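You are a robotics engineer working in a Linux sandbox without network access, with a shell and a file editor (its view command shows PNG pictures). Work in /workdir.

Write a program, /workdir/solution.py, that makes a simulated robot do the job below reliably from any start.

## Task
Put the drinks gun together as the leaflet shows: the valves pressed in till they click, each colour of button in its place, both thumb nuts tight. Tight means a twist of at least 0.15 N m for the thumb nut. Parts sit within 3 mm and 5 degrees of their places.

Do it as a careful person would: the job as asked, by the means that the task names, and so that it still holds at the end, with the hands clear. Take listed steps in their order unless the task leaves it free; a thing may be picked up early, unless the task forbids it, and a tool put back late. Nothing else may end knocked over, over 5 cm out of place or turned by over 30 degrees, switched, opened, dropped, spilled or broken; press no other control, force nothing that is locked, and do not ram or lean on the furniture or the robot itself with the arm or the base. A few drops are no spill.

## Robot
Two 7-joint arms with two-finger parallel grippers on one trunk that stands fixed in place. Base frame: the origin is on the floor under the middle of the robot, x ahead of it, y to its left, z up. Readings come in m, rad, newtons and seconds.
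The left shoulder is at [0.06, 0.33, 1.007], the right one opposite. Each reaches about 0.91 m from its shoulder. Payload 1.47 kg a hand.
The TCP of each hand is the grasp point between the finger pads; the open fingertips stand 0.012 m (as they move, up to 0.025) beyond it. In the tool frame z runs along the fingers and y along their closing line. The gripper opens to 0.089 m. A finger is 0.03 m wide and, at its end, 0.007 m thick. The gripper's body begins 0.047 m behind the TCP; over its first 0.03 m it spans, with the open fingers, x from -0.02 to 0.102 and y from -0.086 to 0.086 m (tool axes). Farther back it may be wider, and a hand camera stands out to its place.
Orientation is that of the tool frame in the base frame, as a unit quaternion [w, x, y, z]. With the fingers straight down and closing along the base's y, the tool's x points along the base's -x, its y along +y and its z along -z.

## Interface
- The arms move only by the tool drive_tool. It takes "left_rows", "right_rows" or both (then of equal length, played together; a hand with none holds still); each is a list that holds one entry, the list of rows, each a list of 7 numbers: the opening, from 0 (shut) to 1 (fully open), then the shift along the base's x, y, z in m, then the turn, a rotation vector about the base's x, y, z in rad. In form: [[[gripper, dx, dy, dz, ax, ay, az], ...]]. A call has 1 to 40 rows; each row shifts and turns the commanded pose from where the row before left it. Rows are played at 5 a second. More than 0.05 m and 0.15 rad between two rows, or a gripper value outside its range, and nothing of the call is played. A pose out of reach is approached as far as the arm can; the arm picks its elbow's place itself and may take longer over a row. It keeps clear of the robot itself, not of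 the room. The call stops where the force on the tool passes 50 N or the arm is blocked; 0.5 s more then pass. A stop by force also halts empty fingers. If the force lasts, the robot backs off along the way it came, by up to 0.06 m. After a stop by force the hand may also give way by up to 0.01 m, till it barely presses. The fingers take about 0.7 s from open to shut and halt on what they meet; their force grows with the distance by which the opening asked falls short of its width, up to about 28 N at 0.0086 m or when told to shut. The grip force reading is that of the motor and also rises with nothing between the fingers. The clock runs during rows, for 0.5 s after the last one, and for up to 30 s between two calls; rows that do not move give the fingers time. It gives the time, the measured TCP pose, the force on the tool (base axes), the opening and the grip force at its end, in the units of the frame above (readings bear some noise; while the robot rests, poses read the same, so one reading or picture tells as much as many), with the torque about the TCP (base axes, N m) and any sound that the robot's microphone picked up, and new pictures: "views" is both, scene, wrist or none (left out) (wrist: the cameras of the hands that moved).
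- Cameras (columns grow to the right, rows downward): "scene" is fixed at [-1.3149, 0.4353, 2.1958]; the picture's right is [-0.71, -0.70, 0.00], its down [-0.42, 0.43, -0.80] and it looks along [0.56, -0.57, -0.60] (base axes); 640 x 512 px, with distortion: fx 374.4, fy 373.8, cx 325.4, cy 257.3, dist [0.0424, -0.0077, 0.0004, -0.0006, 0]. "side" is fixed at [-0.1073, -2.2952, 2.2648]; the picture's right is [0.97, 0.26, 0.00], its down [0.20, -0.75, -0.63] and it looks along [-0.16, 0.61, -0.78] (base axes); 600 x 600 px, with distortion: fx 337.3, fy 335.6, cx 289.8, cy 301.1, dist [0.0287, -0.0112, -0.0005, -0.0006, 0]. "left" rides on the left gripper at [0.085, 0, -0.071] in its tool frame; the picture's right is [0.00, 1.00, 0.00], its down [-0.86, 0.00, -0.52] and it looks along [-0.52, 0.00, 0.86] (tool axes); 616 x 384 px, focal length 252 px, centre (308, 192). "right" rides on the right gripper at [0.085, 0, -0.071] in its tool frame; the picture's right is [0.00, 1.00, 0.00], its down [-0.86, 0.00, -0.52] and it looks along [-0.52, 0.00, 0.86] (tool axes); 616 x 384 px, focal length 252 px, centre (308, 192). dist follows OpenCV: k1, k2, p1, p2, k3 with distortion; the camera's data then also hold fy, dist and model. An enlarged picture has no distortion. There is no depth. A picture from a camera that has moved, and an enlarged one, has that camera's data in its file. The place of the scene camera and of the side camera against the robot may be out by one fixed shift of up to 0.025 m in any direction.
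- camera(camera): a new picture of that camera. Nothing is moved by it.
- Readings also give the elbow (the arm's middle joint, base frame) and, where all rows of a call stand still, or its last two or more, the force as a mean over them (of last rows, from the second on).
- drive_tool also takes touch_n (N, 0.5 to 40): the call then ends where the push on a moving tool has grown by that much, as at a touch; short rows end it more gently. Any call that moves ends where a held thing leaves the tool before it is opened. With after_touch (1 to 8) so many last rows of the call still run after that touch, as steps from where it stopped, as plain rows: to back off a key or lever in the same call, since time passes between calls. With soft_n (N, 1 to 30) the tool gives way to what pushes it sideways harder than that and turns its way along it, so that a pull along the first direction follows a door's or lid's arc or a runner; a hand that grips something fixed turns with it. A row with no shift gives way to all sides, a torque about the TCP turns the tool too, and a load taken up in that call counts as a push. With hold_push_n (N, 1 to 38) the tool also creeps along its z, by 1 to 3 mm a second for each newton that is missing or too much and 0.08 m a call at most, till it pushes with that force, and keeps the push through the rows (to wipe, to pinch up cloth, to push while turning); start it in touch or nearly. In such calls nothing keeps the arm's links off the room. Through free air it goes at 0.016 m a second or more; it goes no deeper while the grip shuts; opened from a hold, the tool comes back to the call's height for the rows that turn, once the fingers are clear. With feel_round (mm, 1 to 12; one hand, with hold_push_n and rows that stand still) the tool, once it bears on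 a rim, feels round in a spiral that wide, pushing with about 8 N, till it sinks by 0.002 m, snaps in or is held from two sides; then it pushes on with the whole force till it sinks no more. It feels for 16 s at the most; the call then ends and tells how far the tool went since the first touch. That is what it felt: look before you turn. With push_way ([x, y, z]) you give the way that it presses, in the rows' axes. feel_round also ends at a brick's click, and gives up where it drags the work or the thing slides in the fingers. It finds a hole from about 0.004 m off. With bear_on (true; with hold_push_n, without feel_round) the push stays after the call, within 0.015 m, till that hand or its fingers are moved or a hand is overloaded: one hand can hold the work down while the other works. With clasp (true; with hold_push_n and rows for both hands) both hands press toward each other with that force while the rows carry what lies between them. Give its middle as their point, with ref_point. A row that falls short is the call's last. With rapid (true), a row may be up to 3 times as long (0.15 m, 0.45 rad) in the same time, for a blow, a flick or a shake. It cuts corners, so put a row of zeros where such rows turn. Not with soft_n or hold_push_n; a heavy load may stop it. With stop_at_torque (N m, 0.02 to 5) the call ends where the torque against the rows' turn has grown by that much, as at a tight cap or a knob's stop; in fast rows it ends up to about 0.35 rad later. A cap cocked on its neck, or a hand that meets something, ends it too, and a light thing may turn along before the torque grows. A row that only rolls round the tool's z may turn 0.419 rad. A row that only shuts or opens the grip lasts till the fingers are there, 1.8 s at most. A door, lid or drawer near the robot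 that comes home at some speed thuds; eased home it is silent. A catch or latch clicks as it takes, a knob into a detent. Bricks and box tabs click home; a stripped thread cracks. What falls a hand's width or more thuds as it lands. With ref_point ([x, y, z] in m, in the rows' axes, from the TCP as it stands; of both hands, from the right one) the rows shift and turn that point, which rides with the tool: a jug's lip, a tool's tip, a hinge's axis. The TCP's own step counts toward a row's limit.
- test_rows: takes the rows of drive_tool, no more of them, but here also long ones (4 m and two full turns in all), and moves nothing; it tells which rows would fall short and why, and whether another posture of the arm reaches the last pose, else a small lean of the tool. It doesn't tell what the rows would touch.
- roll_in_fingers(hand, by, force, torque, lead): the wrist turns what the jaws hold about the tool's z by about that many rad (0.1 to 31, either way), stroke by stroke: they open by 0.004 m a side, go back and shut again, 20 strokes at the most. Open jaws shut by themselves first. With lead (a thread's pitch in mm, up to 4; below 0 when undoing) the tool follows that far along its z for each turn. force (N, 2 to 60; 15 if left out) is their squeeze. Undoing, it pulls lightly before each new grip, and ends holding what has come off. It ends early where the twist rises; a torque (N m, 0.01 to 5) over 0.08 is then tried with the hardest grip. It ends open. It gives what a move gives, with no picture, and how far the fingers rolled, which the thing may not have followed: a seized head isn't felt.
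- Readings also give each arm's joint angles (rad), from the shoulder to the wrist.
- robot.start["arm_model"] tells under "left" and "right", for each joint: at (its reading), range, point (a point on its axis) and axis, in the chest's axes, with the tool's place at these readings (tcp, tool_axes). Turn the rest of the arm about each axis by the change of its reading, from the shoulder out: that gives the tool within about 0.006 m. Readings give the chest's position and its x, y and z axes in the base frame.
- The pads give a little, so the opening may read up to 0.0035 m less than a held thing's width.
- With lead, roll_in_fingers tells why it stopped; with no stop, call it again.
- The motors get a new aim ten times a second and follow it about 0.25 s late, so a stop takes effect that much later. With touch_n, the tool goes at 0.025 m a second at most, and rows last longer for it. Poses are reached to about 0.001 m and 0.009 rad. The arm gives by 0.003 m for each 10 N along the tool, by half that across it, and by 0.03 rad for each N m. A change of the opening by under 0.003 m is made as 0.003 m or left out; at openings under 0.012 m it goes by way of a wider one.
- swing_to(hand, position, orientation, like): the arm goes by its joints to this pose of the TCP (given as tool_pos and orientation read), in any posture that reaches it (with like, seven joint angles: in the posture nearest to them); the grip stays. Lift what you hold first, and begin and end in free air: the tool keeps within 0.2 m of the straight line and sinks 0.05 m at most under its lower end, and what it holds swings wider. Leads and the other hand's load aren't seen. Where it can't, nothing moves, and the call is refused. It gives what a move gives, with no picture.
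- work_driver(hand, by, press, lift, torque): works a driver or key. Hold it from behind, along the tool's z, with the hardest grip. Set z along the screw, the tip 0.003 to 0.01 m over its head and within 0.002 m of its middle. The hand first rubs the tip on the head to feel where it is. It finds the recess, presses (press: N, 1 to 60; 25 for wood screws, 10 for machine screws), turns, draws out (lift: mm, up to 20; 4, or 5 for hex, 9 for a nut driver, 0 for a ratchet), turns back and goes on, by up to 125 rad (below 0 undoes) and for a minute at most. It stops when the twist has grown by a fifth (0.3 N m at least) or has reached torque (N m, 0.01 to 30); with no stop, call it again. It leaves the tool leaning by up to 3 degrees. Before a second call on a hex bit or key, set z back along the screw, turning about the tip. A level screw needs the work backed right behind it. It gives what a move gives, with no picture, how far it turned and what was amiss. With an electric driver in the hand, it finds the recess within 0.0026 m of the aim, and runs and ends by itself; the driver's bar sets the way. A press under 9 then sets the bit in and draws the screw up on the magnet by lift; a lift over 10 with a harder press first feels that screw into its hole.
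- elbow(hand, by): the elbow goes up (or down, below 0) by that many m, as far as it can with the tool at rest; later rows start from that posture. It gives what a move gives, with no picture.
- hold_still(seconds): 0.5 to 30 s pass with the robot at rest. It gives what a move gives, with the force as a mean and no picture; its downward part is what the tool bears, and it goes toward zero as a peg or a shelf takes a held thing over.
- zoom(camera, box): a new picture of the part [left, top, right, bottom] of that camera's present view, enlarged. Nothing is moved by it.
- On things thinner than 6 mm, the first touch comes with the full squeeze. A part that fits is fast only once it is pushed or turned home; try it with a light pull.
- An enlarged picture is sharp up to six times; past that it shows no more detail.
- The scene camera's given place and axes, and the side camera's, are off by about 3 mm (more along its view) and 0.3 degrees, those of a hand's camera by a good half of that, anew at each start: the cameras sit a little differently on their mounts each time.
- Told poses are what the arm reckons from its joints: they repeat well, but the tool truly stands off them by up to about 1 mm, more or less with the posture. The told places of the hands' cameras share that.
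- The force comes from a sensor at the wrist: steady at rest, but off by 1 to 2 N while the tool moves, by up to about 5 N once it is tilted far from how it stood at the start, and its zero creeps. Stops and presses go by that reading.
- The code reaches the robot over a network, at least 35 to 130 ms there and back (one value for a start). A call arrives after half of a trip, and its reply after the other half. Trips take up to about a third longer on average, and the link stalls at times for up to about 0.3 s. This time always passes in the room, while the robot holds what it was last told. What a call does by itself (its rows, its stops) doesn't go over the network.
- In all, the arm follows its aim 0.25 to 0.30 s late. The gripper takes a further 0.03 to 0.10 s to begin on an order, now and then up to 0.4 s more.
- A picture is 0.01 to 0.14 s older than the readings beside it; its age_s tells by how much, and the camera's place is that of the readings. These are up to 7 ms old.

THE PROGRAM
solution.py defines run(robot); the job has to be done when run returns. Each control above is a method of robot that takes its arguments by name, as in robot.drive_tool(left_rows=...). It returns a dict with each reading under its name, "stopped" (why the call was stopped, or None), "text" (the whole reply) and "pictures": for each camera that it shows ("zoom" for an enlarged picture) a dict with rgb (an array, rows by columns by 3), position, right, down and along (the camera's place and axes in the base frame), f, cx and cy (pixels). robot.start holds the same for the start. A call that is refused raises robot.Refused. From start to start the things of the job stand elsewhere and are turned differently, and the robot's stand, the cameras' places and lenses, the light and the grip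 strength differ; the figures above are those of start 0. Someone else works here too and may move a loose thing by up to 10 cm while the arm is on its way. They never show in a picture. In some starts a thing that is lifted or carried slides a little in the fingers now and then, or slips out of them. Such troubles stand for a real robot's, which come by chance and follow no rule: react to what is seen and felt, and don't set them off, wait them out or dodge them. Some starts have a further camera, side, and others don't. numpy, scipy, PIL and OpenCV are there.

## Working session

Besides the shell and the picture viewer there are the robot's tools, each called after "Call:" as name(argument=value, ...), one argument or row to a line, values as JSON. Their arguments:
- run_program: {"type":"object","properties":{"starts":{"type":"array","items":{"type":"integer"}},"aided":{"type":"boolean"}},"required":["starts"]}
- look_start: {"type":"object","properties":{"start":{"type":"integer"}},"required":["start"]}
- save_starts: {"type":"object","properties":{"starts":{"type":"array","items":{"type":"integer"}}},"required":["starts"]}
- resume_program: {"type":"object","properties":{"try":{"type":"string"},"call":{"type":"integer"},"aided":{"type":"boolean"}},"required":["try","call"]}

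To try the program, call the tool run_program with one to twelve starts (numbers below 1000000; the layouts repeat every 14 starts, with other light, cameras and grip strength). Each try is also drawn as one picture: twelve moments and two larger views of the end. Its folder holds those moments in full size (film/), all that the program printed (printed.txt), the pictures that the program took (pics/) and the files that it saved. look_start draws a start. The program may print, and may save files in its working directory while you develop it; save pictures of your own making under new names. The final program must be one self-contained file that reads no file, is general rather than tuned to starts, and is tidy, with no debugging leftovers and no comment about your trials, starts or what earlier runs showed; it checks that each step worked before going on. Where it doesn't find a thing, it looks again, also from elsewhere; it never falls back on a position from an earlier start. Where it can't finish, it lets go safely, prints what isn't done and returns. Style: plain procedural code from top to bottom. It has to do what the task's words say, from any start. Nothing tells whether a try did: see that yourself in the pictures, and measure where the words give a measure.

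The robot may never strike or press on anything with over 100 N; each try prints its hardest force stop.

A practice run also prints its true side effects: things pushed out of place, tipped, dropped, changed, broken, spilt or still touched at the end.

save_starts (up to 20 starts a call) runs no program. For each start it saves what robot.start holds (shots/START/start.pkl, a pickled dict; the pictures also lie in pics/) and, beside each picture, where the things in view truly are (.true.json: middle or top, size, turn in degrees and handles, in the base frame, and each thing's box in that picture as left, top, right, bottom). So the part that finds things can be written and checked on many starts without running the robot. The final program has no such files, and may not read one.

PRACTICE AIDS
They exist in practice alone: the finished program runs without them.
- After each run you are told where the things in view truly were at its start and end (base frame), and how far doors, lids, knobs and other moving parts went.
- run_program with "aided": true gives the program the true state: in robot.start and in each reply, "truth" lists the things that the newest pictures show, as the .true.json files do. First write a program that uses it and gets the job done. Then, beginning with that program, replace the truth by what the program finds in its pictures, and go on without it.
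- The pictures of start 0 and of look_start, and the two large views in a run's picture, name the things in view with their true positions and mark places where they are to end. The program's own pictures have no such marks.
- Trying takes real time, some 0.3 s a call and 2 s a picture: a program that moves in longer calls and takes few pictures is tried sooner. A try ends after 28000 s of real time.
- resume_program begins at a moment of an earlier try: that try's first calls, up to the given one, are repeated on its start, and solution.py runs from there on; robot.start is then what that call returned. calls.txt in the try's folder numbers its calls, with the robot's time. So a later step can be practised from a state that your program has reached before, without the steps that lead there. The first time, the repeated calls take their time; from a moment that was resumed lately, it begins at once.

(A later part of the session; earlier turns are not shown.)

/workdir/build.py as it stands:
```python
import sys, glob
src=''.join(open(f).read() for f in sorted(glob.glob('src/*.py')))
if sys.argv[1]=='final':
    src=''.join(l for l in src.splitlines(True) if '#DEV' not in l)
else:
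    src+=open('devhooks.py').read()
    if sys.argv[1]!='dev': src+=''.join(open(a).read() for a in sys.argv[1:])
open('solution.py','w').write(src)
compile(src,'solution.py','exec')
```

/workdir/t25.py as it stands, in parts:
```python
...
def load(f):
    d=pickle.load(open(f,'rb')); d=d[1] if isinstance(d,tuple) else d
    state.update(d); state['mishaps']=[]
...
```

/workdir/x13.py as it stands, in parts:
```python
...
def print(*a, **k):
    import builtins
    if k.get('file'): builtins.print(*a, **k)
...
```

Call:
run_program(
  starts=[64,65,66,67,68,69,70,71,72,73,74,75],
)

```text
start 64: the program ran to its end; ended at 704 s after 504 calls; force stops 0; side effects: none; picture: runs/040_start64/film.png
truly, at the start (base frame, m): red button middle [0.689, -0.184, 0.738], turned -68.0 degrees; yellow button middle [0.544, -0.092, 0.738], turned -108.0 degrees; green button middle [0.668, -0.145, 0.738], turned -92.0 degrees; orange button middle [0.607, -0.174, 0.738], turned -98.0 degrees; white button middle [0.631, -0.053, 0.738], turned -95.0 degrees; blue button middle [0.641, -0.102, 0.738], turned -97.0 degrees; retainer plate middle [0.761, 0.114, 0.744], turned -78.0 degrees; face plate middle [0.778, -0.087, 0.747], turned -74.0 degrees; valve cartridge middle [0.577, 0.226, 0.749], turned -75.0 degrees; valve cartridge middle [0.588, 0.186, 0.749], turned -75.0 degrees; valve cartridge middle [0.599, 0.145, 0.749], turned -75.0 degrees; valve cartridge middle [0.618, 0.237, 0.749], turned -75.0 degrees; valve cartridge middle [0.629, 0.197, 0.749], turned -75.0 degrees; valve cartridge middle [0.64, 0.156, 0.749], turned -75.0 degrees; thumb nut middle [0.711, 0.193, 0.741], turned -101.0 degrees; thumb nut middle [0.729,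 -0.162, 0.741], turned -92.0 degrees
truly, at the end (base frame, m): red button middle [0.779, 0.028, 0.819], turned -83.0 degrees; yellow button middle [0.779, 0.003, 0.819], turned -85.0 degrees; green button middle [0.754, 0.028, 0.82], turned -87.0 degrees; orange button middle [0.755, 0.003, 0.819], turned -97.0 degrees; white button middle [0.729, 0.028, 0.819], turned -90.0 degrees; blue button middle [0.729, 0.003, 0.819], turned -95.0 degrees; retainer plate middle [0.755, 0.015, 0.806], turned -91.0 degrees; face plate middle [0.754, 0.015, 0.814], turned -90.0 degrees; valve cartridge middle [0.78, 0.027, 0.803], turned -105.0 degrees; valve cartridge middle [0.78, 0.002, 0.803], turned -90.0 degrees; valve cartridge middle [0.755, 0.003, 0.803], turned -90.0 degrees; valve cartridge middle [0.755, 0.028, 0.804], turned -105.0 degrees; valve cartridge middle [0.73, 0.028, 0.803], turned -75.0 degrees; valve cartridge middle [0.73, 0.003, 0.803], turned -90.0 degrees; thumb nut middle [0.806, 0.015, 0.83], turned -150.0 degrees; thumb nut middle [0.704, 0.015, 0.83], turned -94.0 degrees
The drinks gun is put together.

start 65: the program ran to its end; ended at 772 s after 572 calls; force stops 0; side effects: none; picture: runs/040_start65/film.png
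truly, at the start (base frame, m): red button middle [0.649, -0.138, 0.738], turned -91.0 degrees; yellow button middle [0.547, -0.164, 0.738], turned -112.0 degrees; green button middle [0.534, -0.077, 0.738], turned -86.0 degrees; orange button middle [0.615, -0.19, 0.738], turned -101.0 degrees; white button middle [0.623, -0.059, 0.738], turned -113.0 degrees; blue button middle [0.583, -0.086, 0.738], turned -94.0 degrees; retainer plate middle [0.766, 0.135, 0.744], turned -101.0 degrees; face plate middle [0.754, -0.097, 0.747], turned -85.0 degrees; valve cartridge middle [0.614, 0.207, 0.749], turned -115.0 degrees; valve cartridge middle [0.597, 0.169, 0.749], turned -115.0 degrees; valve cartridge middle [0.579, 0.131, 0.749], turned -115.0 degrees; valve cartridge middle [0.652, 0.19, 0.749], turned -115.0 degrees; valve cartridge middle [0.635, 0.151, 0.749], turned -115.0 degrees; valve cartridge middle [0.617, 0.113, 0.749], turned -115.0 degrees; thumb nut middle [0.758, 0.212, 0.741], turned -121.0 degrees; thumb nut middle [0.686, -0.189, 0.741], turned -81.0 degrees
truly, at the end (base frame, m): red button middle [0.78, 0.027, 0.819], turned -86.0 degrees; yellow button middle [0.78, 0.003, 0.819], turned -100.0 degrees; green button middle [0.755, 0.028, 0.819], turned -93.0 degrees; orange button middle [0.754, 0.003, 0.819], turned -104.0 degrees; white button middle [0.73, 0.028, 0.819], turned -92.0 degrees; blue button middle [0.729, 0.003, 0.819], turned -94.0 degrees; retainer plate middle [0.754, 0.015, 0.806], turned -90.0 degrees; face plate middle [0.754, 0.015, 0.814], turned -90.0 degrees; valve cartridge middle [0.755, 0.027, 0.803], turned -116.0 degrees; valve cartridge middle [0.78, 0.002, 0.803], turned -129.0 degrees; valve cartridge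 middle [0.78, 0.027, 0.804], turned -114.0 degrees; valve cartridge middle [0.73, 0.002, 0.803], turned -145.0 degrees; valve cartridge middle [0.73, 0.027, 0.803], turned -116.0 degrees; valve cartridge middle [0.755, 0.002, 0.803], turned -129.0 degrees; thumb nut middle [0.806, 0.014, 0.83], turned -152.0 degrees; thumb nut middle [0.704, 0.015, 0.83], turned -85.0 degrees
green button: the fingers did not shut on it
The drinks gun is put together.

start 66: the program ran to its end; ended at 843 s after 607 calls; force stops 0; side effects: none; picture: runs/040_start66/film.png
truly, at the start (base frame, m): red button middle [0.636, -0.136, 0.738], turned -111.0 degrees; yellow button middle [0.51, -0.053, 0.738], turned -83.0 degrees; green button middle [0.602, -0.043, 0.738], turned -57.0 degrees; orange button middle [0.529, -0.159, 0.738], turned -63.0 degrees; white button middle [0.644, -0.076, 0.738], turned -103.0 degrees; blue button middle [0.677, -0.201, 0.738], turned -90.0 degrees; retainer plate middle [0.774, 0.114, 0.744], turned -92.0 degrees; face plate middle [0.759, -0.088, 0.747], turned -101.0 degrees; valve cartridge middle [0.614, 0.178, 0.749], turned -82.0 degrees; valve cartridge middle [0.62, 0.137, 0.749], turned -82.0 degrees; valve cartridge middle [0.626, 0.095, 0.749], turned -82.0 degrees; valve cartridge middle [0.656, 0.184, 0.749], turned -82.0 degrees; valve cartridge middle [0.662, 0.143, 0.749], turned -82.0 degrees; valve cartridge middle [0.668, 0.101, 0.749], turned -82.0 degrees; thumb nut middle [0.767, 0.243, 0.741], turned -88.0 degrees; thumb nut middle [0.723, -0.191, 0.741], turned -85.0 degrees
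truly, at the end (base frame, m): red button middle [0.78, 0.027, 0.819], turned -80.0 degrees; yellow button middle [0.779, 0.002, 0.819], turned -100.0 degrees; green button middle [0.755, 0.027, 0.819], turned -96.0 degrees; orange button middle [0.754, 0.002, 0.819], turned -109.0 degrees; white button middle [0.73, 0.027, 0.819], turned -79.0 degrees; blue button middle [0.729, 0.002, 0.819], turned -96.0 degrees; retainer plate middle [0.755, 0.014, 0.806], turned -90.0 degrees; face plate middle [0.755, 0.014, 0.814], turned -90.0 degrees; valve cartridge middle [0.78, 0.027, 0.803], turned -82.0 degrees; valve cartridge middle [0.78, 0.002, 0.803], turned -97.0 degrees; valve cartridge middle [0.755, 0.027, 0.803], turned -81.0 degrees; valve cartridge middle [0.755, 0.002, 0.803], turned -113.0 degrees; valve cartridge middle [0.73, 0.027, 0.803], turned -83.0 degrees; valve cartridge middle [0.73, 0.002, 0.803], turned -96.0 degrees; thumb nut middle [0.806, 0.014, 0.83], turned -166.0 degrees; thumb nut middle [0.704, 0.015, 0.83], turned -89.0 degrees
red button: the fingers did not shut on it
The drinks gun is put together.

start 67: the program ran to its end; ended at 837 s after 588 calls; force stops 0; side effects: none; picture: runs/040_start67/film.png
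truly, at the start (base frame, m): red button middle [0.552, -0.097, 0.738], turned -79.0 degrees; yellow button middle [0.526, -0.17, 0.738], turned -94.0 degrees; green button middle [0.518, 0.027, 0.738], turned -111.0 degrees; orange button middle [0.631, -0.196, 0.738], turned -66.0 degrees; white button middle [0.628, -0.053, 0.738], turned -95.0 degrees; blue button middle [0.586, -0.146, 0.738], turned -118.0 degrees; retainer plate middle [0.782, 0.118, 0.744], turned -77.0 degrees; face plate middle [0.756, -0.102, 0.747], turned -74.0 degrees; valve cartridge middle [0.577, 0.22, 0.749], turned -115.0 degrees; valve cartridge middle [0.559, 0.182, 0.749], turned -115.0 degrees; valve cartridge middle [0.541, 0.144, 0.749], turned -115.0 degrees; valve cartridge middle [0.615, 0.202, 0.749], turned -115.0 degrees; valve cartridge middle [0.597, 0.164, 0.749], turned -115.0 degrees; valve cartridge middle [0.579, 0.126, 0.749], turned -115.0 degrees; thumb nut middle [0.677, 0.113, 0.741], turned -98.0 degrees; thumb nut middle [0.725, -0.193, 0.741], turned -99.0 degrees
truly, at the end (base frame, m): red button middle [0.78, 0.027, 0.82], turned 87.0 degrees; yellow button middle [0.78, 0.002, 0.819], turned -93.0 degrees; green button middle [0.755, 0.028, 0.819], turned -87.0 degrees; orange button middle [0.755, 0.002, 0.819], turned -94.0 degrees; white button middle [0.73, 0.028, 0.819], turned -95.0 degrees; blue button middle [0.73, 0.003, 0.82], turned -95.0 degrees; retainer plate middle [0.755, 0.014, 0.806], turned -91.0 degrees; face plate middle [0.755, 0.014, 0.814], turned -91.0 degrees; valve cartridge middle [0.755, 0.027, 0.803], turned -117.0 degrees; valve cartridge middle [0.78, 0.002, 0.803], turned -131.0 degrees; valve cartridge middle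 [0.73, 0.002, 0.804], turned -146.0 degrees; valve cartridge middle [0.73, 0.027, 0.803], turned -117.0 degrees; valve cartridge middle [0.755, 0.002, 0.803], turned -131.0 degrees; thumb nut middle [0.806, 0.014, 0.83], turned -100.0 degrees; thumb nut middle [0.704, 0.015, 0.83], turned -72.0 degrees; shipping label middle [0.698, 0.355, 0.805], turned -90.0 degrees
red button: the part slipped out of the fingers
The drinks gun is put together.

start 68: the program ran to its end; ended at 954 s after 650 calls; force stops 0; side effects: none; picture: runs/040_start68/film.png
truly, at the start (base frame, m): red button middle [0.679, -0.129, 0.738], turned -108.0 degrees; yellow button middle [0.54, -0.086, 0.738], turned -128.0 degrees; green button middle [0.52, -0.02, 0.738], turned -96.0 degrees; orange button middle [0.588, -0.19, 0.738], turned -110.0 degrees; white button middle [0.61, -0.063, 0.738], turned -98.0 degrees; blue button middle [0.68, -0.046, 0.738], turned -93.0 degrees; retainer plate middle [0.755, 0.115, 0.744], turned -103.0 degrees; face plate middle [0.776, -0.107, 0.747], turned -76.0 degrees; valve cartridge middle [0.54, 0.222, 0.749], turned -79.0 degrees; valve cartridge middle [0.548, 0.18, 0.749], turned -79.0 degrees; valve cartridge middle [0.556, 0.139, 0.749], turned -79.0 degrees; valve cartridge middle [0.581, 0.23, 0.749], turned -79.0 degrees; valve cartridge middle [0.589, 0.189, 0.749], turned -79.0 degrees; valve cartridge middle [0.597, 0.147, 0.749], turned -79.0 degrees; thumb nut middle [0.748, 0.217, 0.741], turned -57.0 degrees; thumb nut middle [0.754, -0.2, 0.741], turned -83.0 degrees
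truly, at the end (base frame, m): red button middle [0.78, 0.027, 0.819], turned -87.0 degrees; yellow button middle [0.779, 0.003, 0.819], turned -91.0 degrees; green button middle [0.755, 0.028, 0.819], turned 88.0 degrees; orange button middle [0.755, 0.003, 0.819], turned -101.0 degrees; white button middle [0.73, 0.027, 0.819], turned -87.0 degrees; blue button middle [0.73, 0.003, 0.819], turned -106.0 degrees; retainer plate middle [0.755, 0.015, 0.806], turned -91.0 degrees; face plate middle [0.754, 0.015, 0.814], turned -91.0 degrees; valve cartridge middle [0.755, 0.003, 0.803], turned -109.0 degrees; valve cartridge middle [0.78, 0.002, 0.803], turned -110.0 degrees; valve cartridge middle [0.78, 0.027, 0.803], turned -79.0 degrees; valve cartridge middle [0.73, 0.003, 0.803], turned -110.0 degrees; valve cartridge middle [0.73, 0.028, 0.803], turned -78.0 degrees; valve cartridge middle [0.755, 0.027, 0.803], turned -79.0 degrees; thumb nut middle [0.806, 0.015, 0.83], turned -125.0 degrees; thumb nut middle [0.704, 0.015, 0.83], turned -39.0 degrees
green button: the part slipped out of the fingers
The drinks gun is put together.

start 69: the program ran to its end; ended at 864 s after 636 calls; force stops 0; side effects: none; picture: runs/040_start69/film.png
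truly, at the start (base frame, m): red button middle [0.419, 0.322, 0.738], turned -83.0 degrees; yellow button middle [0.556, 0.368, 0.738], turned -37.0 degrees; green button middle [0.349, 0.376, 0.738], turned -61.0 degrees; orange button middle [0.541, 0.264, 0.738], turned -75.0 degrees; white button middle [0.518, 0.426, 0.738], turned -28.0 degrees; blue button middle [0.482, 0.324, 0.738], turned -56.0 degrees; retainer plate middle [0.459, 0.623, 0.744], turned -40.0 degrees; face plate middle [0.618, 0.455, 0.747], turned -45.0 degrees; valve cartridge middle [0.266, 0.542, 0.749], turned -42.0 degrees; valve cartridge middle [0.297, 0.514, 0.749], turned -42.0 degrees; valve cartridge middle [0.329, 0.486, 0.749], turned -42.0 degrees; valve cartridge middle [0.294, 0.573, 0.749], turned -42.0 degrees; valve cartridge middle [0.325, 0.545, 0.749], turned -42.0 degrees; valve cartridge middle [0.357, 0.517, 0.749], turned -42.0 degrees; thumb nut middle [0.299, 0.67, 0.741], turned -24.0 degrees; thumb nut middle [0.666, 0.389, 0.741], turned -40.0 degrees
truly, at the end (base frame, m): red button middle [0.532, 0.571, 0.82], turned -37.0 degrees; yellow button middle [0.55, 0.553, 0.82], turned -45.0 degrees; green button middle [0.514, 0.553, 0.819], turned -48.0 degrees; orange button middle [0.532, 0.535, 0.82], turned -38.0 degrees; white button middle [0.496, 0.535, 0.819], turned -45.0 degrees; blue button middle [0.514, 0.518, 0.82], turned -42.0 degrees; retainer plate middle [0.523, 0.545, 0.806], turned -45.0 degrees; face plate middle [0.523, 0.544, 0.814], turned -45.0 degrees; valve cartridge middle [0.55, 0.553, 0.804], turned -13.0 degrees; valve cartridge middle [0.514, 0.553, 0.803], turned 3.0 degrees; valve cartridge middle [0.532, 0.535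, 0.804], turned 18.0 degrees; valve cartridge middle [0.496, 0.536, 0.803], turned 3.0 degrees; valve cartridge middle [0.514, 0.518, 0.804], turned -27.0 degrees; thumb nut middle [0.559, 0.58, 0.83], turned -174.0 degrees; thumb nut middle [0.487, 0.509, 0.83], turned -43.0 degrees; drinks gun middle [0.471, 0.493, 0.785], turned -45.0 degrees
white button: the fingers met something on their way to it
The drinks gun is put together.

start 70: the program ran to its end; ended at 858 s after 637 calls; force stops 0; side effects: none; picture: runs/040_start70/film.png
truly, at the start (base frame, m): red button middle [0.535, -0.042, 0.738], turned -108.0 degrees; yellow button middle [0.514, -0.13, 0.738], turned -64.0 degrees; green button middle [0.626, -0.137, 0.738], turned -82.0 degrees; orange button middle [0.672, -0.19, 0.738], turned -81.0 degrees; white button middle [0.63, -0.049, 0.738], turned -108.0 degrees; blue button middle [0.564, -0.119, 0.738], turned -62.0 degrees; retainer plate middle [0.774, 0.139, 0.744], turned -87.0 degrees; face plate middle [0.744, -0.095, 0.747], turned -112.0 degrees; valve cartridge middle [0.568, 0.19, 0.749], turned -107.0 degrees; valve cartridge middle [0.556, 0.15, 0.749], turned -107.0 degrees; valve cartridge middle [0.544, 0.11, 0.749], turned -107.0 degrees; valve cartridge middle [0.609, 0.178, 0.749], turned -107.0 degrees; valve cartridge middle [0.597, 0.138, 0.749], turned -107.0 degrees; valve cartridge middle [0.584, 0.098, 0.749], turned -107.0 degrees; thumb nut middle [0.68, 0.097, 0.741], turned -66.0 degrees; thumb nut middle [0.716, -0.183, 0.741], turned -116.0 degrees
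truly, at the end (base frame, m): red button middle [0.78, 0.027, 0.82], turned -87.0 degrees; yellow button middle [0.779, 0.002, 0.819], turned -95.0 degrees; green button middle [0.755, 0.027, 0.819], turned -91.0 degrees; orange button middle [0.755, 0.003, 0.819], turned -98.0 degrees; white button middle [0.73, 0.027, 0.819], turned -165.0 degrees; blue button middle [0.73, 0.003, 0.82], turned -98.0 degrees; retainer plate middle [0.755, 0.015, 0.806], turned -91.0 degrees; face plate middle [0.755, 0.014, 0.814], turned -91.0 degrees; valve cartridge middle [0.73, 0.027, 0.803], turned -135.0 degrees; valve cartridge middle [0.755, 0.027, 0.803], turned -107.0 degrees; valve cartridge middle [0.78, 0.027, 0.804], turned -107.0 degrees; valve cartridge middle [0.73, 0.002, 0.804], turned -122.0 degrees; valve cartridge middle [0.755, 0.002, 0.803], turned -122.0 degrees; valve cartridge middle [0.78, 0.002, 0.803], turned -107.0 degrees; thumb nut middle [0.704, 0.015, 0.83], turned 112.0 degrees; thumb nut middle [0.806, 0.014, 0.83], turned -104.0 degrees
nut: the part slipped out of the fingers
The drinks gun is put together.

start 71: the program ran to its end; ended at 748 s after 524 calls; force stops 1, the hardest at 50 N; side effects: none; picture: runs/040_start71/film.png
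truly, at the start (base frame, m): red button middle [0.705, -0.169, 0.738], turned -97.0 degrees; yellow button middle [0.527, -0.107, 0.738], turned -92.0 degrees; green button middle [0.517, -0.002, 0.738], turned -107.0 degrees; orange button middle [0.578, -0.195, 0.738], turned -115.0 degrees; white button middle [0.619, -0.088, 0.738], turned -60.0 degrees; blue button middle [0.564, -0.144, 0.738], turned -98.0 degrees; retainer plate middle [0.688, 0.116, 0.744], turned -80.0 degrees; face plate middle [0.734, -0.084, 0.747], turned -90.0 degrees; valve cartridge middle [0.542, 0.187, 0.749], turned -97.0 degrees; valve cartridge middle [0.537, 0.145, 0.749], turned -97.0 degrees; valve cartridge middle [0.532, 0.104, 0.749], turned -97.0 degrees; valve cartridge middle [0.583, 0.182, 0.749], turned -97.0 degrees; valve cartridge middle [0.579, 0.141, 0.749], turned -97.0 degrees; valve cartridge middle [0.574, 0.099, 0.749], turned -97.0 degrees; thumb nut middle [0.791, 0.103, 0.741], turned -96.0 degrees; thumb nut middle [0.78, -0.159, 0.741], turned -109.0 degrees
truly, at the end (base frame, m): red button middle [0.78, 0.027, 0.819], turned -88.0 degrees; yellow button middle [0.78, 0.002, 0.819], turned -113.0 degrees; green button middle [0.755, 0.028, 0.819], turned -86.0 degrees; orange button middle [0.754, 0.003, 0.82], turned -94.0 degrees; white button middle [0.73, 0.028, 0.819], turned -85.0 degrees; blue button middle [0.73, 0.003, 0.82], turned -91.0 degrees; retainer plate middle [0.755, 0.015, 0.806], turned -91.0 degrees; face plate middle [0.755, 0.015, 0.814], turned -91.0 degrees; valve cartridge middle [0.78, 0.027, 0.803], turned -97.0 degrees; valve cartridge middle [0.755, 0.027, 0.803], turned -99.0 degrees; valve cartridge middle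 [0.755, 0.002, 0.804], turned -113.0 degrees; valve cartridge middle [0.73, 0.027, 0.803], turned -96.0 degrees; valve cartridge middle [0.73, 0.002, 0.804], turned -112.0 degrees; thumb nut middle [0.806, 0.014, 0.83], turned -102.0 degrees; thumb nut middle [0.704, 0.015, 0.83], turned -111.0 degrees; shipping label middle [0.698, 0.355, 0.805], turned -90.0 degrees
The drinks gun is put together.

start 72: the program ran to its end; ended at 662 s after 479 calls; force stops 0; side effects: none; picture: runs/040_start72/film.png
truly, at the start (base frame, m): red button middle [0.649, -0.148, 0.738], turned -98.0 degrees; yellow button middle [0.566, -0.196, 0.738], turned -73.0 degrees; green button middle [0.607, -0.047, 0.738], turned -119.0 degrees; orange button middle [0.555, -0.078, 0.738], turned -68.0 degrees; white button middle [0.638, -0.108, 0.738], turned -73.0 degrees; blue button middle [0.697, -0.11, 0.738], turned -84.0 degrees; retainer plate middle [0.719, 0.118, 0.744], turned -88.0 degrees; face plate middle [0.792, -0.116, 0.747], turned -91.0 degrees; valve cartridge middle [0.528, 0.204, 0.749], turned -63.0 degrees; valve cartridge middle [0.547, 0.166, 0.749], turned -63.0 degrees; valve cartridge middle [0.566, 0.129, 0.749], turned -63.0 degrees; valve cartridge middle [0.565, 0.223, 0.749], turned -63.0 degrees; valve cartridge middle [0.584, 0.185, 0.749], turned -63.0 degrees; valve cartridge middle [0.603, 0.148, 0.749], turned -63.0 degrees; thumb nut middle [0.685, 0.235, 0.741], turned -69.0 degrees; thumb nut middle [0.811, -0.185, 0.741], turned -57.0 degrees
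truly, at the end (base frame, m): red button middle [0.78, 0.027, 0.819], turned -93.0 degrees; yellow button middle [0.78, 0.002, 0.819], turned -91.0 degrees; green button middle [0.755, 0.028, 0.819], turned -153.0 degrees; orange button middle [0.755, 0.003, 0.819], turned -95.0 degrees; white button middle [0.73, 0.028, 0.819], turned -90.0 degrees; blue button middle [0.73, 0.003, 0.819], turned -91.0 degrees; retainer plate middle [0.755, 0.015, 0.806], turned -91.0 degrees; face plate middle [0.755, 0.015, 0.814], turned -91.0 degrees; valve cartridge middle [0.755, 0.027, 0.803], turned -78.0 degrees; valve cartridge middle [0.78, 0.002, 0.803], turned -93.0 degrees; valve cartridge middle [0.78, 0.027, 0.803], turned -64.0 degrees; valve cartridge middle [0.73, 0.003, 0.803], turned -92.0 degrees; valve cartridge middle [0.73, 0.028, 0.803], turned -64.0 degrees; valve cartridge middle [0.755, 0.002, 0.803], turned -78.0 degrees; thumb nut middle [0.806, 0.015, 0.83], turned -101.0 degrees; thumb nut middle [0.704, 0.015, 0.83], turned -44.0 degrees
The drinks gun is put together.

start 73: the program ran to its end; ended at 815 s after 597 calls; force stops 0; side effects: none; picture: runs/040_start73/film.png
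truly, at the start (base frame, m): red button middle [0.583, -0.043, 0.738], turned -66.0 degrees; yellow button middle [0.51, -0.148, 0.738], turned -100.0 degrees; green button middle [0.653, -0.144, 0.738], turned -87.0 degrees; orange button middle [0.55, -0.12, 0.738], turned -106.0 degrees; white button middle [0.673, -0.041, 0.738], turned -73.0 degrees; blue button middle [0.601, -0.137, 0.738], turned -106.0 degrees; retainer plate middle [0.783, 0.126, 0.744], turned -82.0 degrees; face plate middle [0.772, -0.093, 0.747], turned -98.0 degrees; valve cartridge middle [0.626, 0.238, 0.749], turned -88.0 degrees; valve cartridge middle [0.628, 0.196, 0.749], turned -88.0 degrees; valve cartridge middle [0.629, 0.154, 0.749], turned -88.0 degrees; valve cartridge middle [0.668, 0.239, 0.749], turned -88.0 degrees; valve cartridge middle [0.67, 0.198, 0.749], turned -88.0 degrees; valve cartridge middle [0.671, 0.156, 0.749], turned -88.0 degrees; thumb nut middle [0.77, 0.232, 0.741], turned -78.0 degrees; thumb nut middle [0.7, -0.177, 0.741], turned -79.0 degrees
truly, at the end (base frame, m): red button middle [0.78, 0.027, 0.82], turned -91.0 degrees; yellow button middle [0.78, 0.002, 0.82], turned -95.0 degrees; green button middle [0.755, 0.027, 0.82], turned -92.0 degrees; orange button middle [0.755, 0.002, 0.819], turned -98.0 degrees; white button middle [0.73, 0.027, 0.819], turned -93.0 degrees; blue button middle [0.73, 0.002, 0.819], turned -93.0 degrees; retainer plate middle [0.755, 0.015, 0.806], turned -90.0 degrees; face plate middle [0.755, 0.015, 0.814], turned -90.0 degrees; valve cartridge middle [0.78, 0.027, 0.804], turned -133.0 degrees; valve cartridge middle [0.78, 0.002, 0.804], turned -117.0 degrees; valve cartridge middle [0.755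, 0.027, 0.804], turned -88.0 degrees; valve cartridge middle [0.755, 0.002, 0.803], turned -89.0 degrees; valve cartridge middle [0.73, 0.027, 0.803], turned -89.0 degrees; valve cartridge middle [0.73, 0.002, 0.803], turned -103.0 degrees; thumb nut middle [0.806, 0.014, 0.83], turned -137.0 degrees; thumb nut middle [0.704, 0.015, 0.83], turned -100.0 degrees
The drinks gun is put together.

start 74: the program ran to its end; ended at 844 s after 625 calls; force stops 0; side effects: none; picture: runs/040_start74/film.png
truly, at the start (base frame, m): red button middle [0.675, -0.129, 0.738], turned -101.0 degrees; yellow button middle [0.591, -0.173, 0.738], turned -111.0 degrees; green button middle [0.683, -0.07, 0.738], turned -80.0 degrees; orange button middle [0.526, -0.086, 0.738], turned -100.0 degrees; white button middle [0.625, -0.057, 0.738], turned -117.0 degrees; blue button middle [0.655, -0.174, 0.738], turned -74.0 degrees; retainer plate middle [0.755, 0.132, 0.744], turned -87.0 degrees; face plate middle [0.782, -0.103, 0.747], turned -74.0 degrees; valve cartridge middle [0.592, 0.214, 0.749], turned -85.0 degrees; valve cartridge middle [0.595, 0.172, 0.749], turned -85.0 degrees; valve cartridge middle [0.598, 0.13, 0.749], turned -85.0 degrees; valve cartridge middle [0.633, 0.217, 0.749], turned -85.0 degrees; valve cartridge middle [0.637, 0.175, 0.749], turned -85.0 degrees; valve cartridge middle [0.64, 0.133, 0.749], turned -85.0 degrees; thumb nut middle [0.748, 0.214, 0.741], turned -94.0 degrees; thumb nut middle [0.77, -0.194, 0.741], turned -82.0 degrees
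truly, at the end (base frame, m): red button middle [0.78, 0.028, 0.819], turned -92.0 degrees; yellow button middle [0.779, 0.003, 0.819], turned -102.0 degrees; green button middle [0.755, 0.028, 0.819], turned -90.0 degrees; orange button middle [0.754, 0.003, 0.82], turned 123.0 degrees; white button middle [0.729, 0.028, 0.819], turned -95.0 degrees; blue button middle [0.729, 0.003, 0.819], turned -104.0 degrees; retainer plate middle [0.754, 0.015, 0.806], turned -91.0 degrees; face plate middle [0.754, 0.015, 0.814], turned -91.0 degrees; valve cartridge middle [0.78, 0.027, 0.803], turned -102.0 degrees; valve cartridge middle [0.78, 0.002, 0.803], turned -95.0 degrees; valve cartridge middle [0.755, 0.028, 0.803], turned -86.0 degrees; valve cartridge middle [0.755, 0.003, 0.804], turned -115.0 degrees; valve cartridge middle [0.73, 0.028, 0.803], turned -86.0 degrees; valve cartridge middle [0.73, 0.003, 0.803], turned -100.0 degrees; thumb nut middle [0.806, 0.015, 0.83], turned -143.0 degrees; thumb nut middle [0.704, 0.015, 0.83], turned 29.0 degrees
orange button: the part slipped out of the fingers
nut: the part slipped out of the fingers
The drinks gun is put together.

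start 75: the program ran to its end; ended at 843 s after 608 calls; force stops 0; side effects: none; picture: runs/040_start75/film.png
truly, at the start (base frame, m): red button middle [0.539, -0.062, 0.738], turned -67.0 degrees; yellow button middle [0.656, -0.143, 0.738], turned -73.0 degrees; green button middle [0.589, -0.084, 0.738], turned -102.0 degrees; orange button middle [0.524, -0.146, 0.738], turned -122.0 degrees; white button middle [0.651, -0.094, 0.738], turned -73.0 degrees; blue button middle [0.7, -0.04, 0.738], turned -95.0 degrees; retainer plate middle [0.718, 0.123, 0.744], turned -103.0 degrees; face plate middle [0.746, -0.113, 0.747], turned -90.0 degrees; valve cartridge middle [0.569, 0.199, 0.749], turned -102.0 degrees; valve cartridge middle [0.56, 0.158, 0.749], turned -102.0 degrees; valve cartridge middle [0.551, 0.116, 0.749], turned -102.0 degrees; valve cartridge middle [0.61, 0.19, 0.749], turned -102.0 degrees; valve cartridge middle [0.601, 0.149, 0.749], turned -102.0 degrees; valve cartridge middle [0.592, 0.108, 0.749], turned -102.0 degrees; thumb nut middle [0.749, 0.207, 0.741], turned -89.0 degrees; thumb nut middle [0.705, -0.186, 0.741], turned -100.0 degrees
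truly, at the end (base frame, m): red button middle [0.78, 0.027, 0.819], turned -92.0 degrees; yellow button middle [0.779, 0.002, 0.819], turned -92.0 degrees; green button middle [0.754, 0.028, 0.819], turned -83.0 degrees; orange button middle [0.754, 0.003, 0.819], turned -99.0 degrees; white button middle [0.729, 0.028, 0.819], turned -92.0 degrees; blue button middle [0.729, 0.003, 0.819], turned -93.0 degrees; retainer plate middle [0.754, 0.015, 0.806], turned -90.0 degrees; face plate middle [0.755, 0.015, 0.814], turned -90.0 degrees; valve cartridge middle [0.73, 0.027, 0.803], turned -118.0 degrees; valve cartridge middle [0.755, 0.027, 0.803], turned -103.0 degrees; valve cartridge middle [0.78, 0.027, 0.803], turned -103.0 degrees; valve cartridge middle [0.73, 0.002, 0.803], turned -118.0 degrees; valve cartridge middle [0.755, 0.002, 0.803], turned -119.0 degrees; valve cartridge middle [0.78, 0.002, 0.803], turned -119.0 degrees; thumb nut middle [0.806, 0.014, 0.83], turned -135.0 degrees; thumb nut middle [0.704, 0.015, 0.83], turned -103.0 degrees
The drinks gun is put together.
```

```bash
cd /workdir; ./L runs/040_start71 | grep -n -B7 -A5 -E "stopped in row [0-9]+ \([a-z]+ hand\): (the force on the tool (passed|rose)|force)|50 N" | cut -c1-230 | head -40; for s in 65 66 69; do echo == $s; ./L runs/040_start$s | grep -B5 -m1 TROUBLE | cut -c1-200; ./S runs/040_start$s | sed -n 3,8p; done
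```

```text
57-[54] drive l 3 t 67.2 [778. 28.4 862. ] F [0.01, 0.67, 0.41] M [-0.07, 0.0, -0.07] w 0.0 22.8 
58-[55] drive l 2 t 68.2 [778.2 28.3 856.2] F [-0.1, 0.8, 0.6] M [-0.05, 0.02, -0.06] w 0.0 22.6 
59-[56] drive l 2 t 69.3 [777.4 28.7 856.5] F [-0.1, 0.6, 0.5] M [-0.03, 0.01, -0.04] w 0.0 22.4 
60-[57] drive l 11 {'touch_n': 3.0} t 71.2 [777.5 28.6 851.6] F [0.1, 0.5, 1.3] M [-0.02, 0.0, -0.03] w 0.0 21.9 stopped in row 7 (left hand): touch
61-[57] top True [0.11 0.17 4.87]
62-[58] drive l 4 t 72.7 [777.4 28.4 851.3] F [0.5, 0.69, 13.34] M [-0.02, -0.04, -0.03] w 0.0 21.9 
63-[59] drive l 4 t 74.1 [777.6 28.6 850.3] F [0.59, 0.89, 20.4] M [-0.11, -0.1, -0.06] w 0.0 21.7 
64:[60] drive l 4 t 75.4 [777.6 28.9 846.4] F [-1.96, 2.78, 27.14] M [-0.03, 0.03, -0.04] w 0.0 23.0 heard: snap | stopped in row 4 (left hand): the force on the tool passed its limit at 50 N (the readings are from after the stop)
65-[61] drive l 4 t 76.9 [777.7 28.7 846.3] F [-1.34, 1.61, 4.98] M [-0.08, 0.02, -0.08] w 0.0 22.0 
66-[61] pressed True -0.429
67-[62] drive l 3 t 78.2 [777.6 28.6 876. ] F [-0.4, 0.4, 0.4] M [-0.03, -0.06, -0.04] w 0.0 22.7 
68-[63] test ['every row is in reach', "{'every row is in reach': ''}"]
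69-[64] drive l 4 t 79.8 [701.9 45.6 887.5] F [-0.64, 0.89, 0.49] M [-0.08, 0.0, -0.06] w 88.8 0.0 
== 65
[289] drive l 11 t 352.6 [528.4 -77.9 809.1] F [0.06, 0.27, -0.23] M [-0.05, 0.02, -0.03] w 28.8 0.1 
[290] measure green button [0.84 0.69 0. ] [533.85 -77.31 729.93] 0.657
[291] drive l 2 t 353.8 [529.5 -77.9 808.3] F [0.0, 0.1, 0.2] M [-0.05, 0.03, -0.03] w 28.8 0.0 
[292] drive l 9 {'touch_n': 5} t 356.2 [529. -77.8 768.8] F [0.1, 0.4, 0.2] M [-0.07, 0.05, -0.04] w 28.8 0.2 
[293] drive l 1 t 357.4 [528.9 -78. 768.8] F [0.01, 0.31, 0.28] M [-0.06, 0.05, -0.04] w 0.0 22.5 
[293] TROUBLE green button the fingers did not shut on it
[326] locate green button [ 558.76 -167. 737.2 ] [-0. -0. 1.] 0.719 gap -1.305 False
== 66
[259] drive l 8 t 322.8 [ 633.1 -135.1 806.4] F [-0.16, -0.29, 0.09] M [-0.02, 0.03, -0.02] w 28.8 0.1 
[260] measure red button [-0.28 0.99 0. ] [ 635.89 -135.48 729.93] 0.636
[261] drive l 2 t 324.0 [ 633.1 -135. 806.5] F [0.0, 0.1, 0.3] M [0.0, 0.04, -0.01] w 28.8 0.0 
[262] drive l 9 {'touch_n': 5} t 326.4 [ 633.1 -134.6 767.2] F [-0.1, 0.0, 0.3] M [0.0, 0.01, 0.0] w 28.8 0.0 
[263] drive l 1 t 327.7 [ 633.1 -134.5 767.2] F [-0.17, 0.07, 0.41] M [0.01, 0.01, 0.0] w 0.0 23.1 
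[263] TROUBLE red button the fingers did not shut on it
[289] locate red button [ 565. -111.33 738.21] [-0. 0. 1.] 0.745 gap -0.271 False
== 69
[408] test ['every row is in reach', "{'every row is in reach': ''}"]
[409] drive l 7 t 521.0 [515.2 423.1 807.7] F [0.46, -0.02, -0.38] M [-0.02, 0.0, 0.01] w 28.8 0.0 
[410] measure white button [0.33 1.46 0. ] [519.02 426.92 730.53] 0.536
[411] drive l 2 t 522.3 [515.3 424.8 807.4] F [-0.1, 0.5, -0.3] M [-0.03, -0.05, -0.02] w 28.8 0.1 
[412] drive l 9 {'touch_n': 5} t 524.8 [515.2 424.5 773.7] F [-0.3, -0.3, 0.1] M [0.04, -0.04, 0.01] w 28.8 0.2 stopped in row 9 (left hand): touch
[412] TROUBLE white button the fingers met something on their way to it
```

```bash
cd /workdir && python3 - <<'E'
import json,glob
seen=set()
for f in glob.glob('shots/61/pics/*.true.json'):
    d=json.load(open(f)); print(f,{k:(v if k!='things' else len(v)) for k,v in d.items()})
    for t in d['things']:
        if t['name'] not in seen and any(w in t['name'] for w in ('red b','face','gun','leaf','nut')): seen.add(t['name']); print('  ',t)
E
for s in 64 65 66 67 68 69 70 71 72 73 74 75; do echo -n "$s: "; ./L runs/040_start$s | grep -E "pressed|stroke" | awk '/pressed/{printf "%s(%.1f) ", substr($3,1,1),$4} /stroke/{printf "%s", substr($4,1,1)}'; echo; done
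```

```text
shots/61/pics/000_side.true.json {'time_s': 0.0, 'things': 16}
   {'name': 'red button', 'centre': [0.539, -0.062, 0.738], 'size': [0.019, 0.018, 0.017], 'yaw': -67.0, 'tilt': 0, 'foot_top_z': [0.73, 0.747], 'box': [271, 325, 283, 337]}
   {'name': 'face plate', 'centre': [0.746, -0.113, 0.747], 'size': [0.054, 0.124, 0.01], 'yaw': -90.0, 'tilt': 0, 'foot_top_z': [0.742, 0.752], 'box': [92, 313, 181, 359]}
   {'name': 'thumb nut', 'centre': [0.749, 0.207, 0.741], 'size': [0.023, 0.023, 0.022], 'yaw': -89.0, 'tilt': 0, 'foot_top_z': [0.73, 0.752], 'box': [166, 500, 187, 524]}
shots/61/pics/000_scene.true.json {'time_s': 0.0, 'things': 16}
shots/61/pics/000_right.true.json {'time_s': 0.0, 'things': 16}
shots/61/pics/000_left.true.json {'time_s': 0.0, 'things': 16}
64: T(-0.0) T(-0.2) T(-0.0) T(-0.1) T(-0.8) T(-0.3) TTTTTT
65: T(-0.2) T(-0.1) T(-0.6) T(-0.2) T(-0.8) T(-0.4) FFTTTFTTT
66: T(-0.0) T(-0.4) T(-0.6) T(-0.3) T(-0.6) T(-0.2) FFTTTFTTT
67: T(0.5) T(0.3) T(-0.6) T(0.2) T(-0.9) T(0.6) TTTTTT
68: T(-0.0) T(-0.4) T(-0.7) T(-0.5) T(-0.4) T(-0.6) TTTFFTTT
69: T(-0.4) T(-0.4) T(-0.1) T(0.1) T(-0.7) T(0.7) FTTTTTT
70: T(-0.5) T(-1.0) T(-1.1) T(-0.9) T(-0.8) T(-0.1) FTTTTTT
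71: T(-0.4) T(-0.9) T(-0.9) T(-0.3) T(-0.8) T(-0.1) FFTTTTTT
72: T(-0.5) T(-0.5) T(-0.7) T(-0.5) T(-0.6) T(-0.6) TTTTTT
73: T(0.2) T(0.2) T(0.1) T(-0.3) T(-0.1) T(-0.4) FTTTFTTT
74: T(-0.4) T(-0.2) T(-0.8) T(-0.3) T(-0.4) T(-0.8) TTTFTTT
75: T(-0.1) T(-0.8) T(-0.6) T(-0.5) T(-0.9) T(-0.8) FTTTFTTT
```

View /workdir/runs/040_start74/film.png

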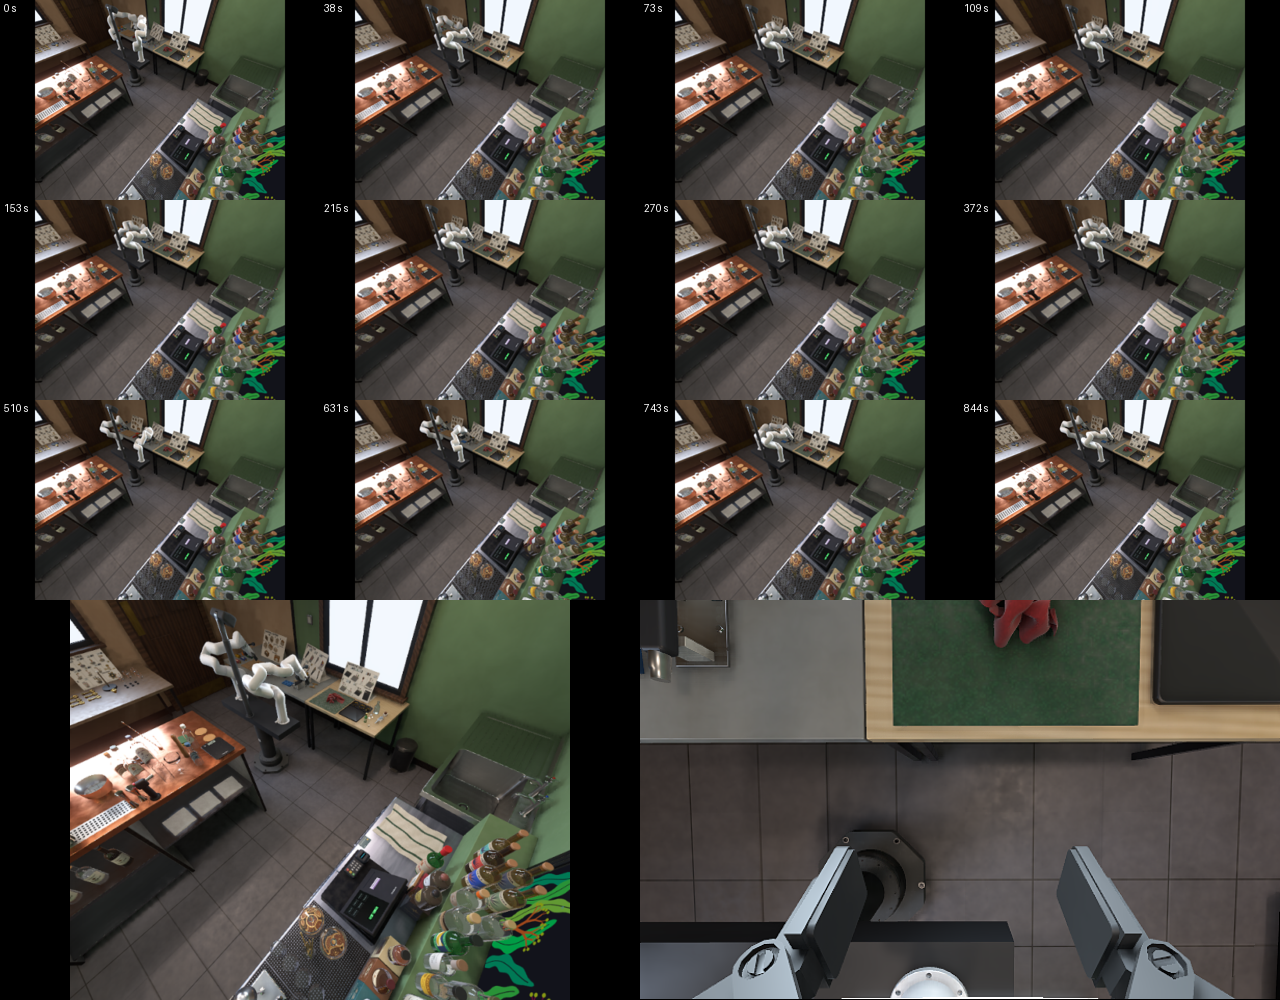

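```bash
cd /workdir && rm -rf src_v6 && cp -r src src_v6 && python3 build.py final && cp solution.py final_v2.py && diff final_v1.py solution.py; grep -nE "\b(log|trace|keep|checkpoint|snapshot|open|pickle)\(|truth|#DEV" solution.py; wc -l solution.py; awk 'length>120' solution.py; python3 -m pyflakes solution.py 2>&1 | head; md5sum solution.py
```

```text
950,951c950,957
<     go(hand, raised(pose(hand), high + 0.04 - pose(hand)[0][2]), pace=pace)
<     swing(hand, via(1.0, high + 0.04))
---
>     over = via(1.0, high + 0.04)
>     go(hand, raised(pose(hand), over[0][2] - pose(hand)[0][2]), pace=pace)
>     try:
>         swing(hand, over)
>     except Trouble:
>         if not reachable(hand, [over, goal]):
>             raise
>         move(hand, over, pace=pace)
1102a1109,1112
> def in_rack(point):
>     return "rack" in state["fixtures"] and gaps(point[None], np.array(state["fixtures"]["rack"])).min() < 0
> 
> 
1109,1110c1119
<     in_rack = "rack" in fixtures and gaps(place[None], np.array(fixtures["rack"])).min() < 0
<     if taken or not missing(part["name"]) or (in_rack and kind != "valve"):
---
>     if taken or not missing(part["name"]) or (in_rack(place) and kind != "valve"):
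1116c1125
<     elif "rack" in fixtures and not in_rack:
---
>     elif "rack" in fixtures and not in_rack(place):
1434,1436c1443,1445
<     known = any(other[0] == kind and np.linalg.norm(middle_of(*other) - middle_of(kind, place, axes)) < 8 * MM
<                 for other in known_parts())
<     if support < (0.5 if kind in PLATES else 0.38) or known:
---
>     middle = middle_of(kind, place, axes)
>     known = any(other[0] == kind and np.linalg.norm(middle_of(*other) - middle) < 8 * MM for other in known_parts())
>     if support < (0.5 if kind in PLATES else 0.38) or known or (kind == "button" and in_rack(middle)):
1689,1690c1698
<     if sweep["press"] and part["kind"] in PLATES:
<         bear_down(hand, 7)
---
>         bear_down(hand, 7 if part["kind"] in PLATES else 5)
1703a1712
>     state["mishaps"].append(grip["target"])
1704a1714
>     state["mishaps"].pop()
1920c1930,1933
<     """Fetch a part and fit it at a free one of these places; after trouble, look round and try again."""
---
>     """Fetch a part and fit it at a free one of these places; after trouble, look round and try again.
> 
>     If the trouble lasts, a part that has strayed is searched for anew, for it may have been mistaken.
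>     """
1927a1941,1942
>             if attempt and attempt % 3 == 0:
>                 state["loose"] = [part for part in state["loose"] if part["name"] != name or "sure" not in part]
454:    now, old = (np.log(cv2.GaussianBlur(greyed(each), (0, 0), 1.0) + 0.15) for each in (pic, before))
2009 solution.py
python3.13: No module named pyflakes
eb71ba5036d7fe449326cb942ebc4534  solution.py
```

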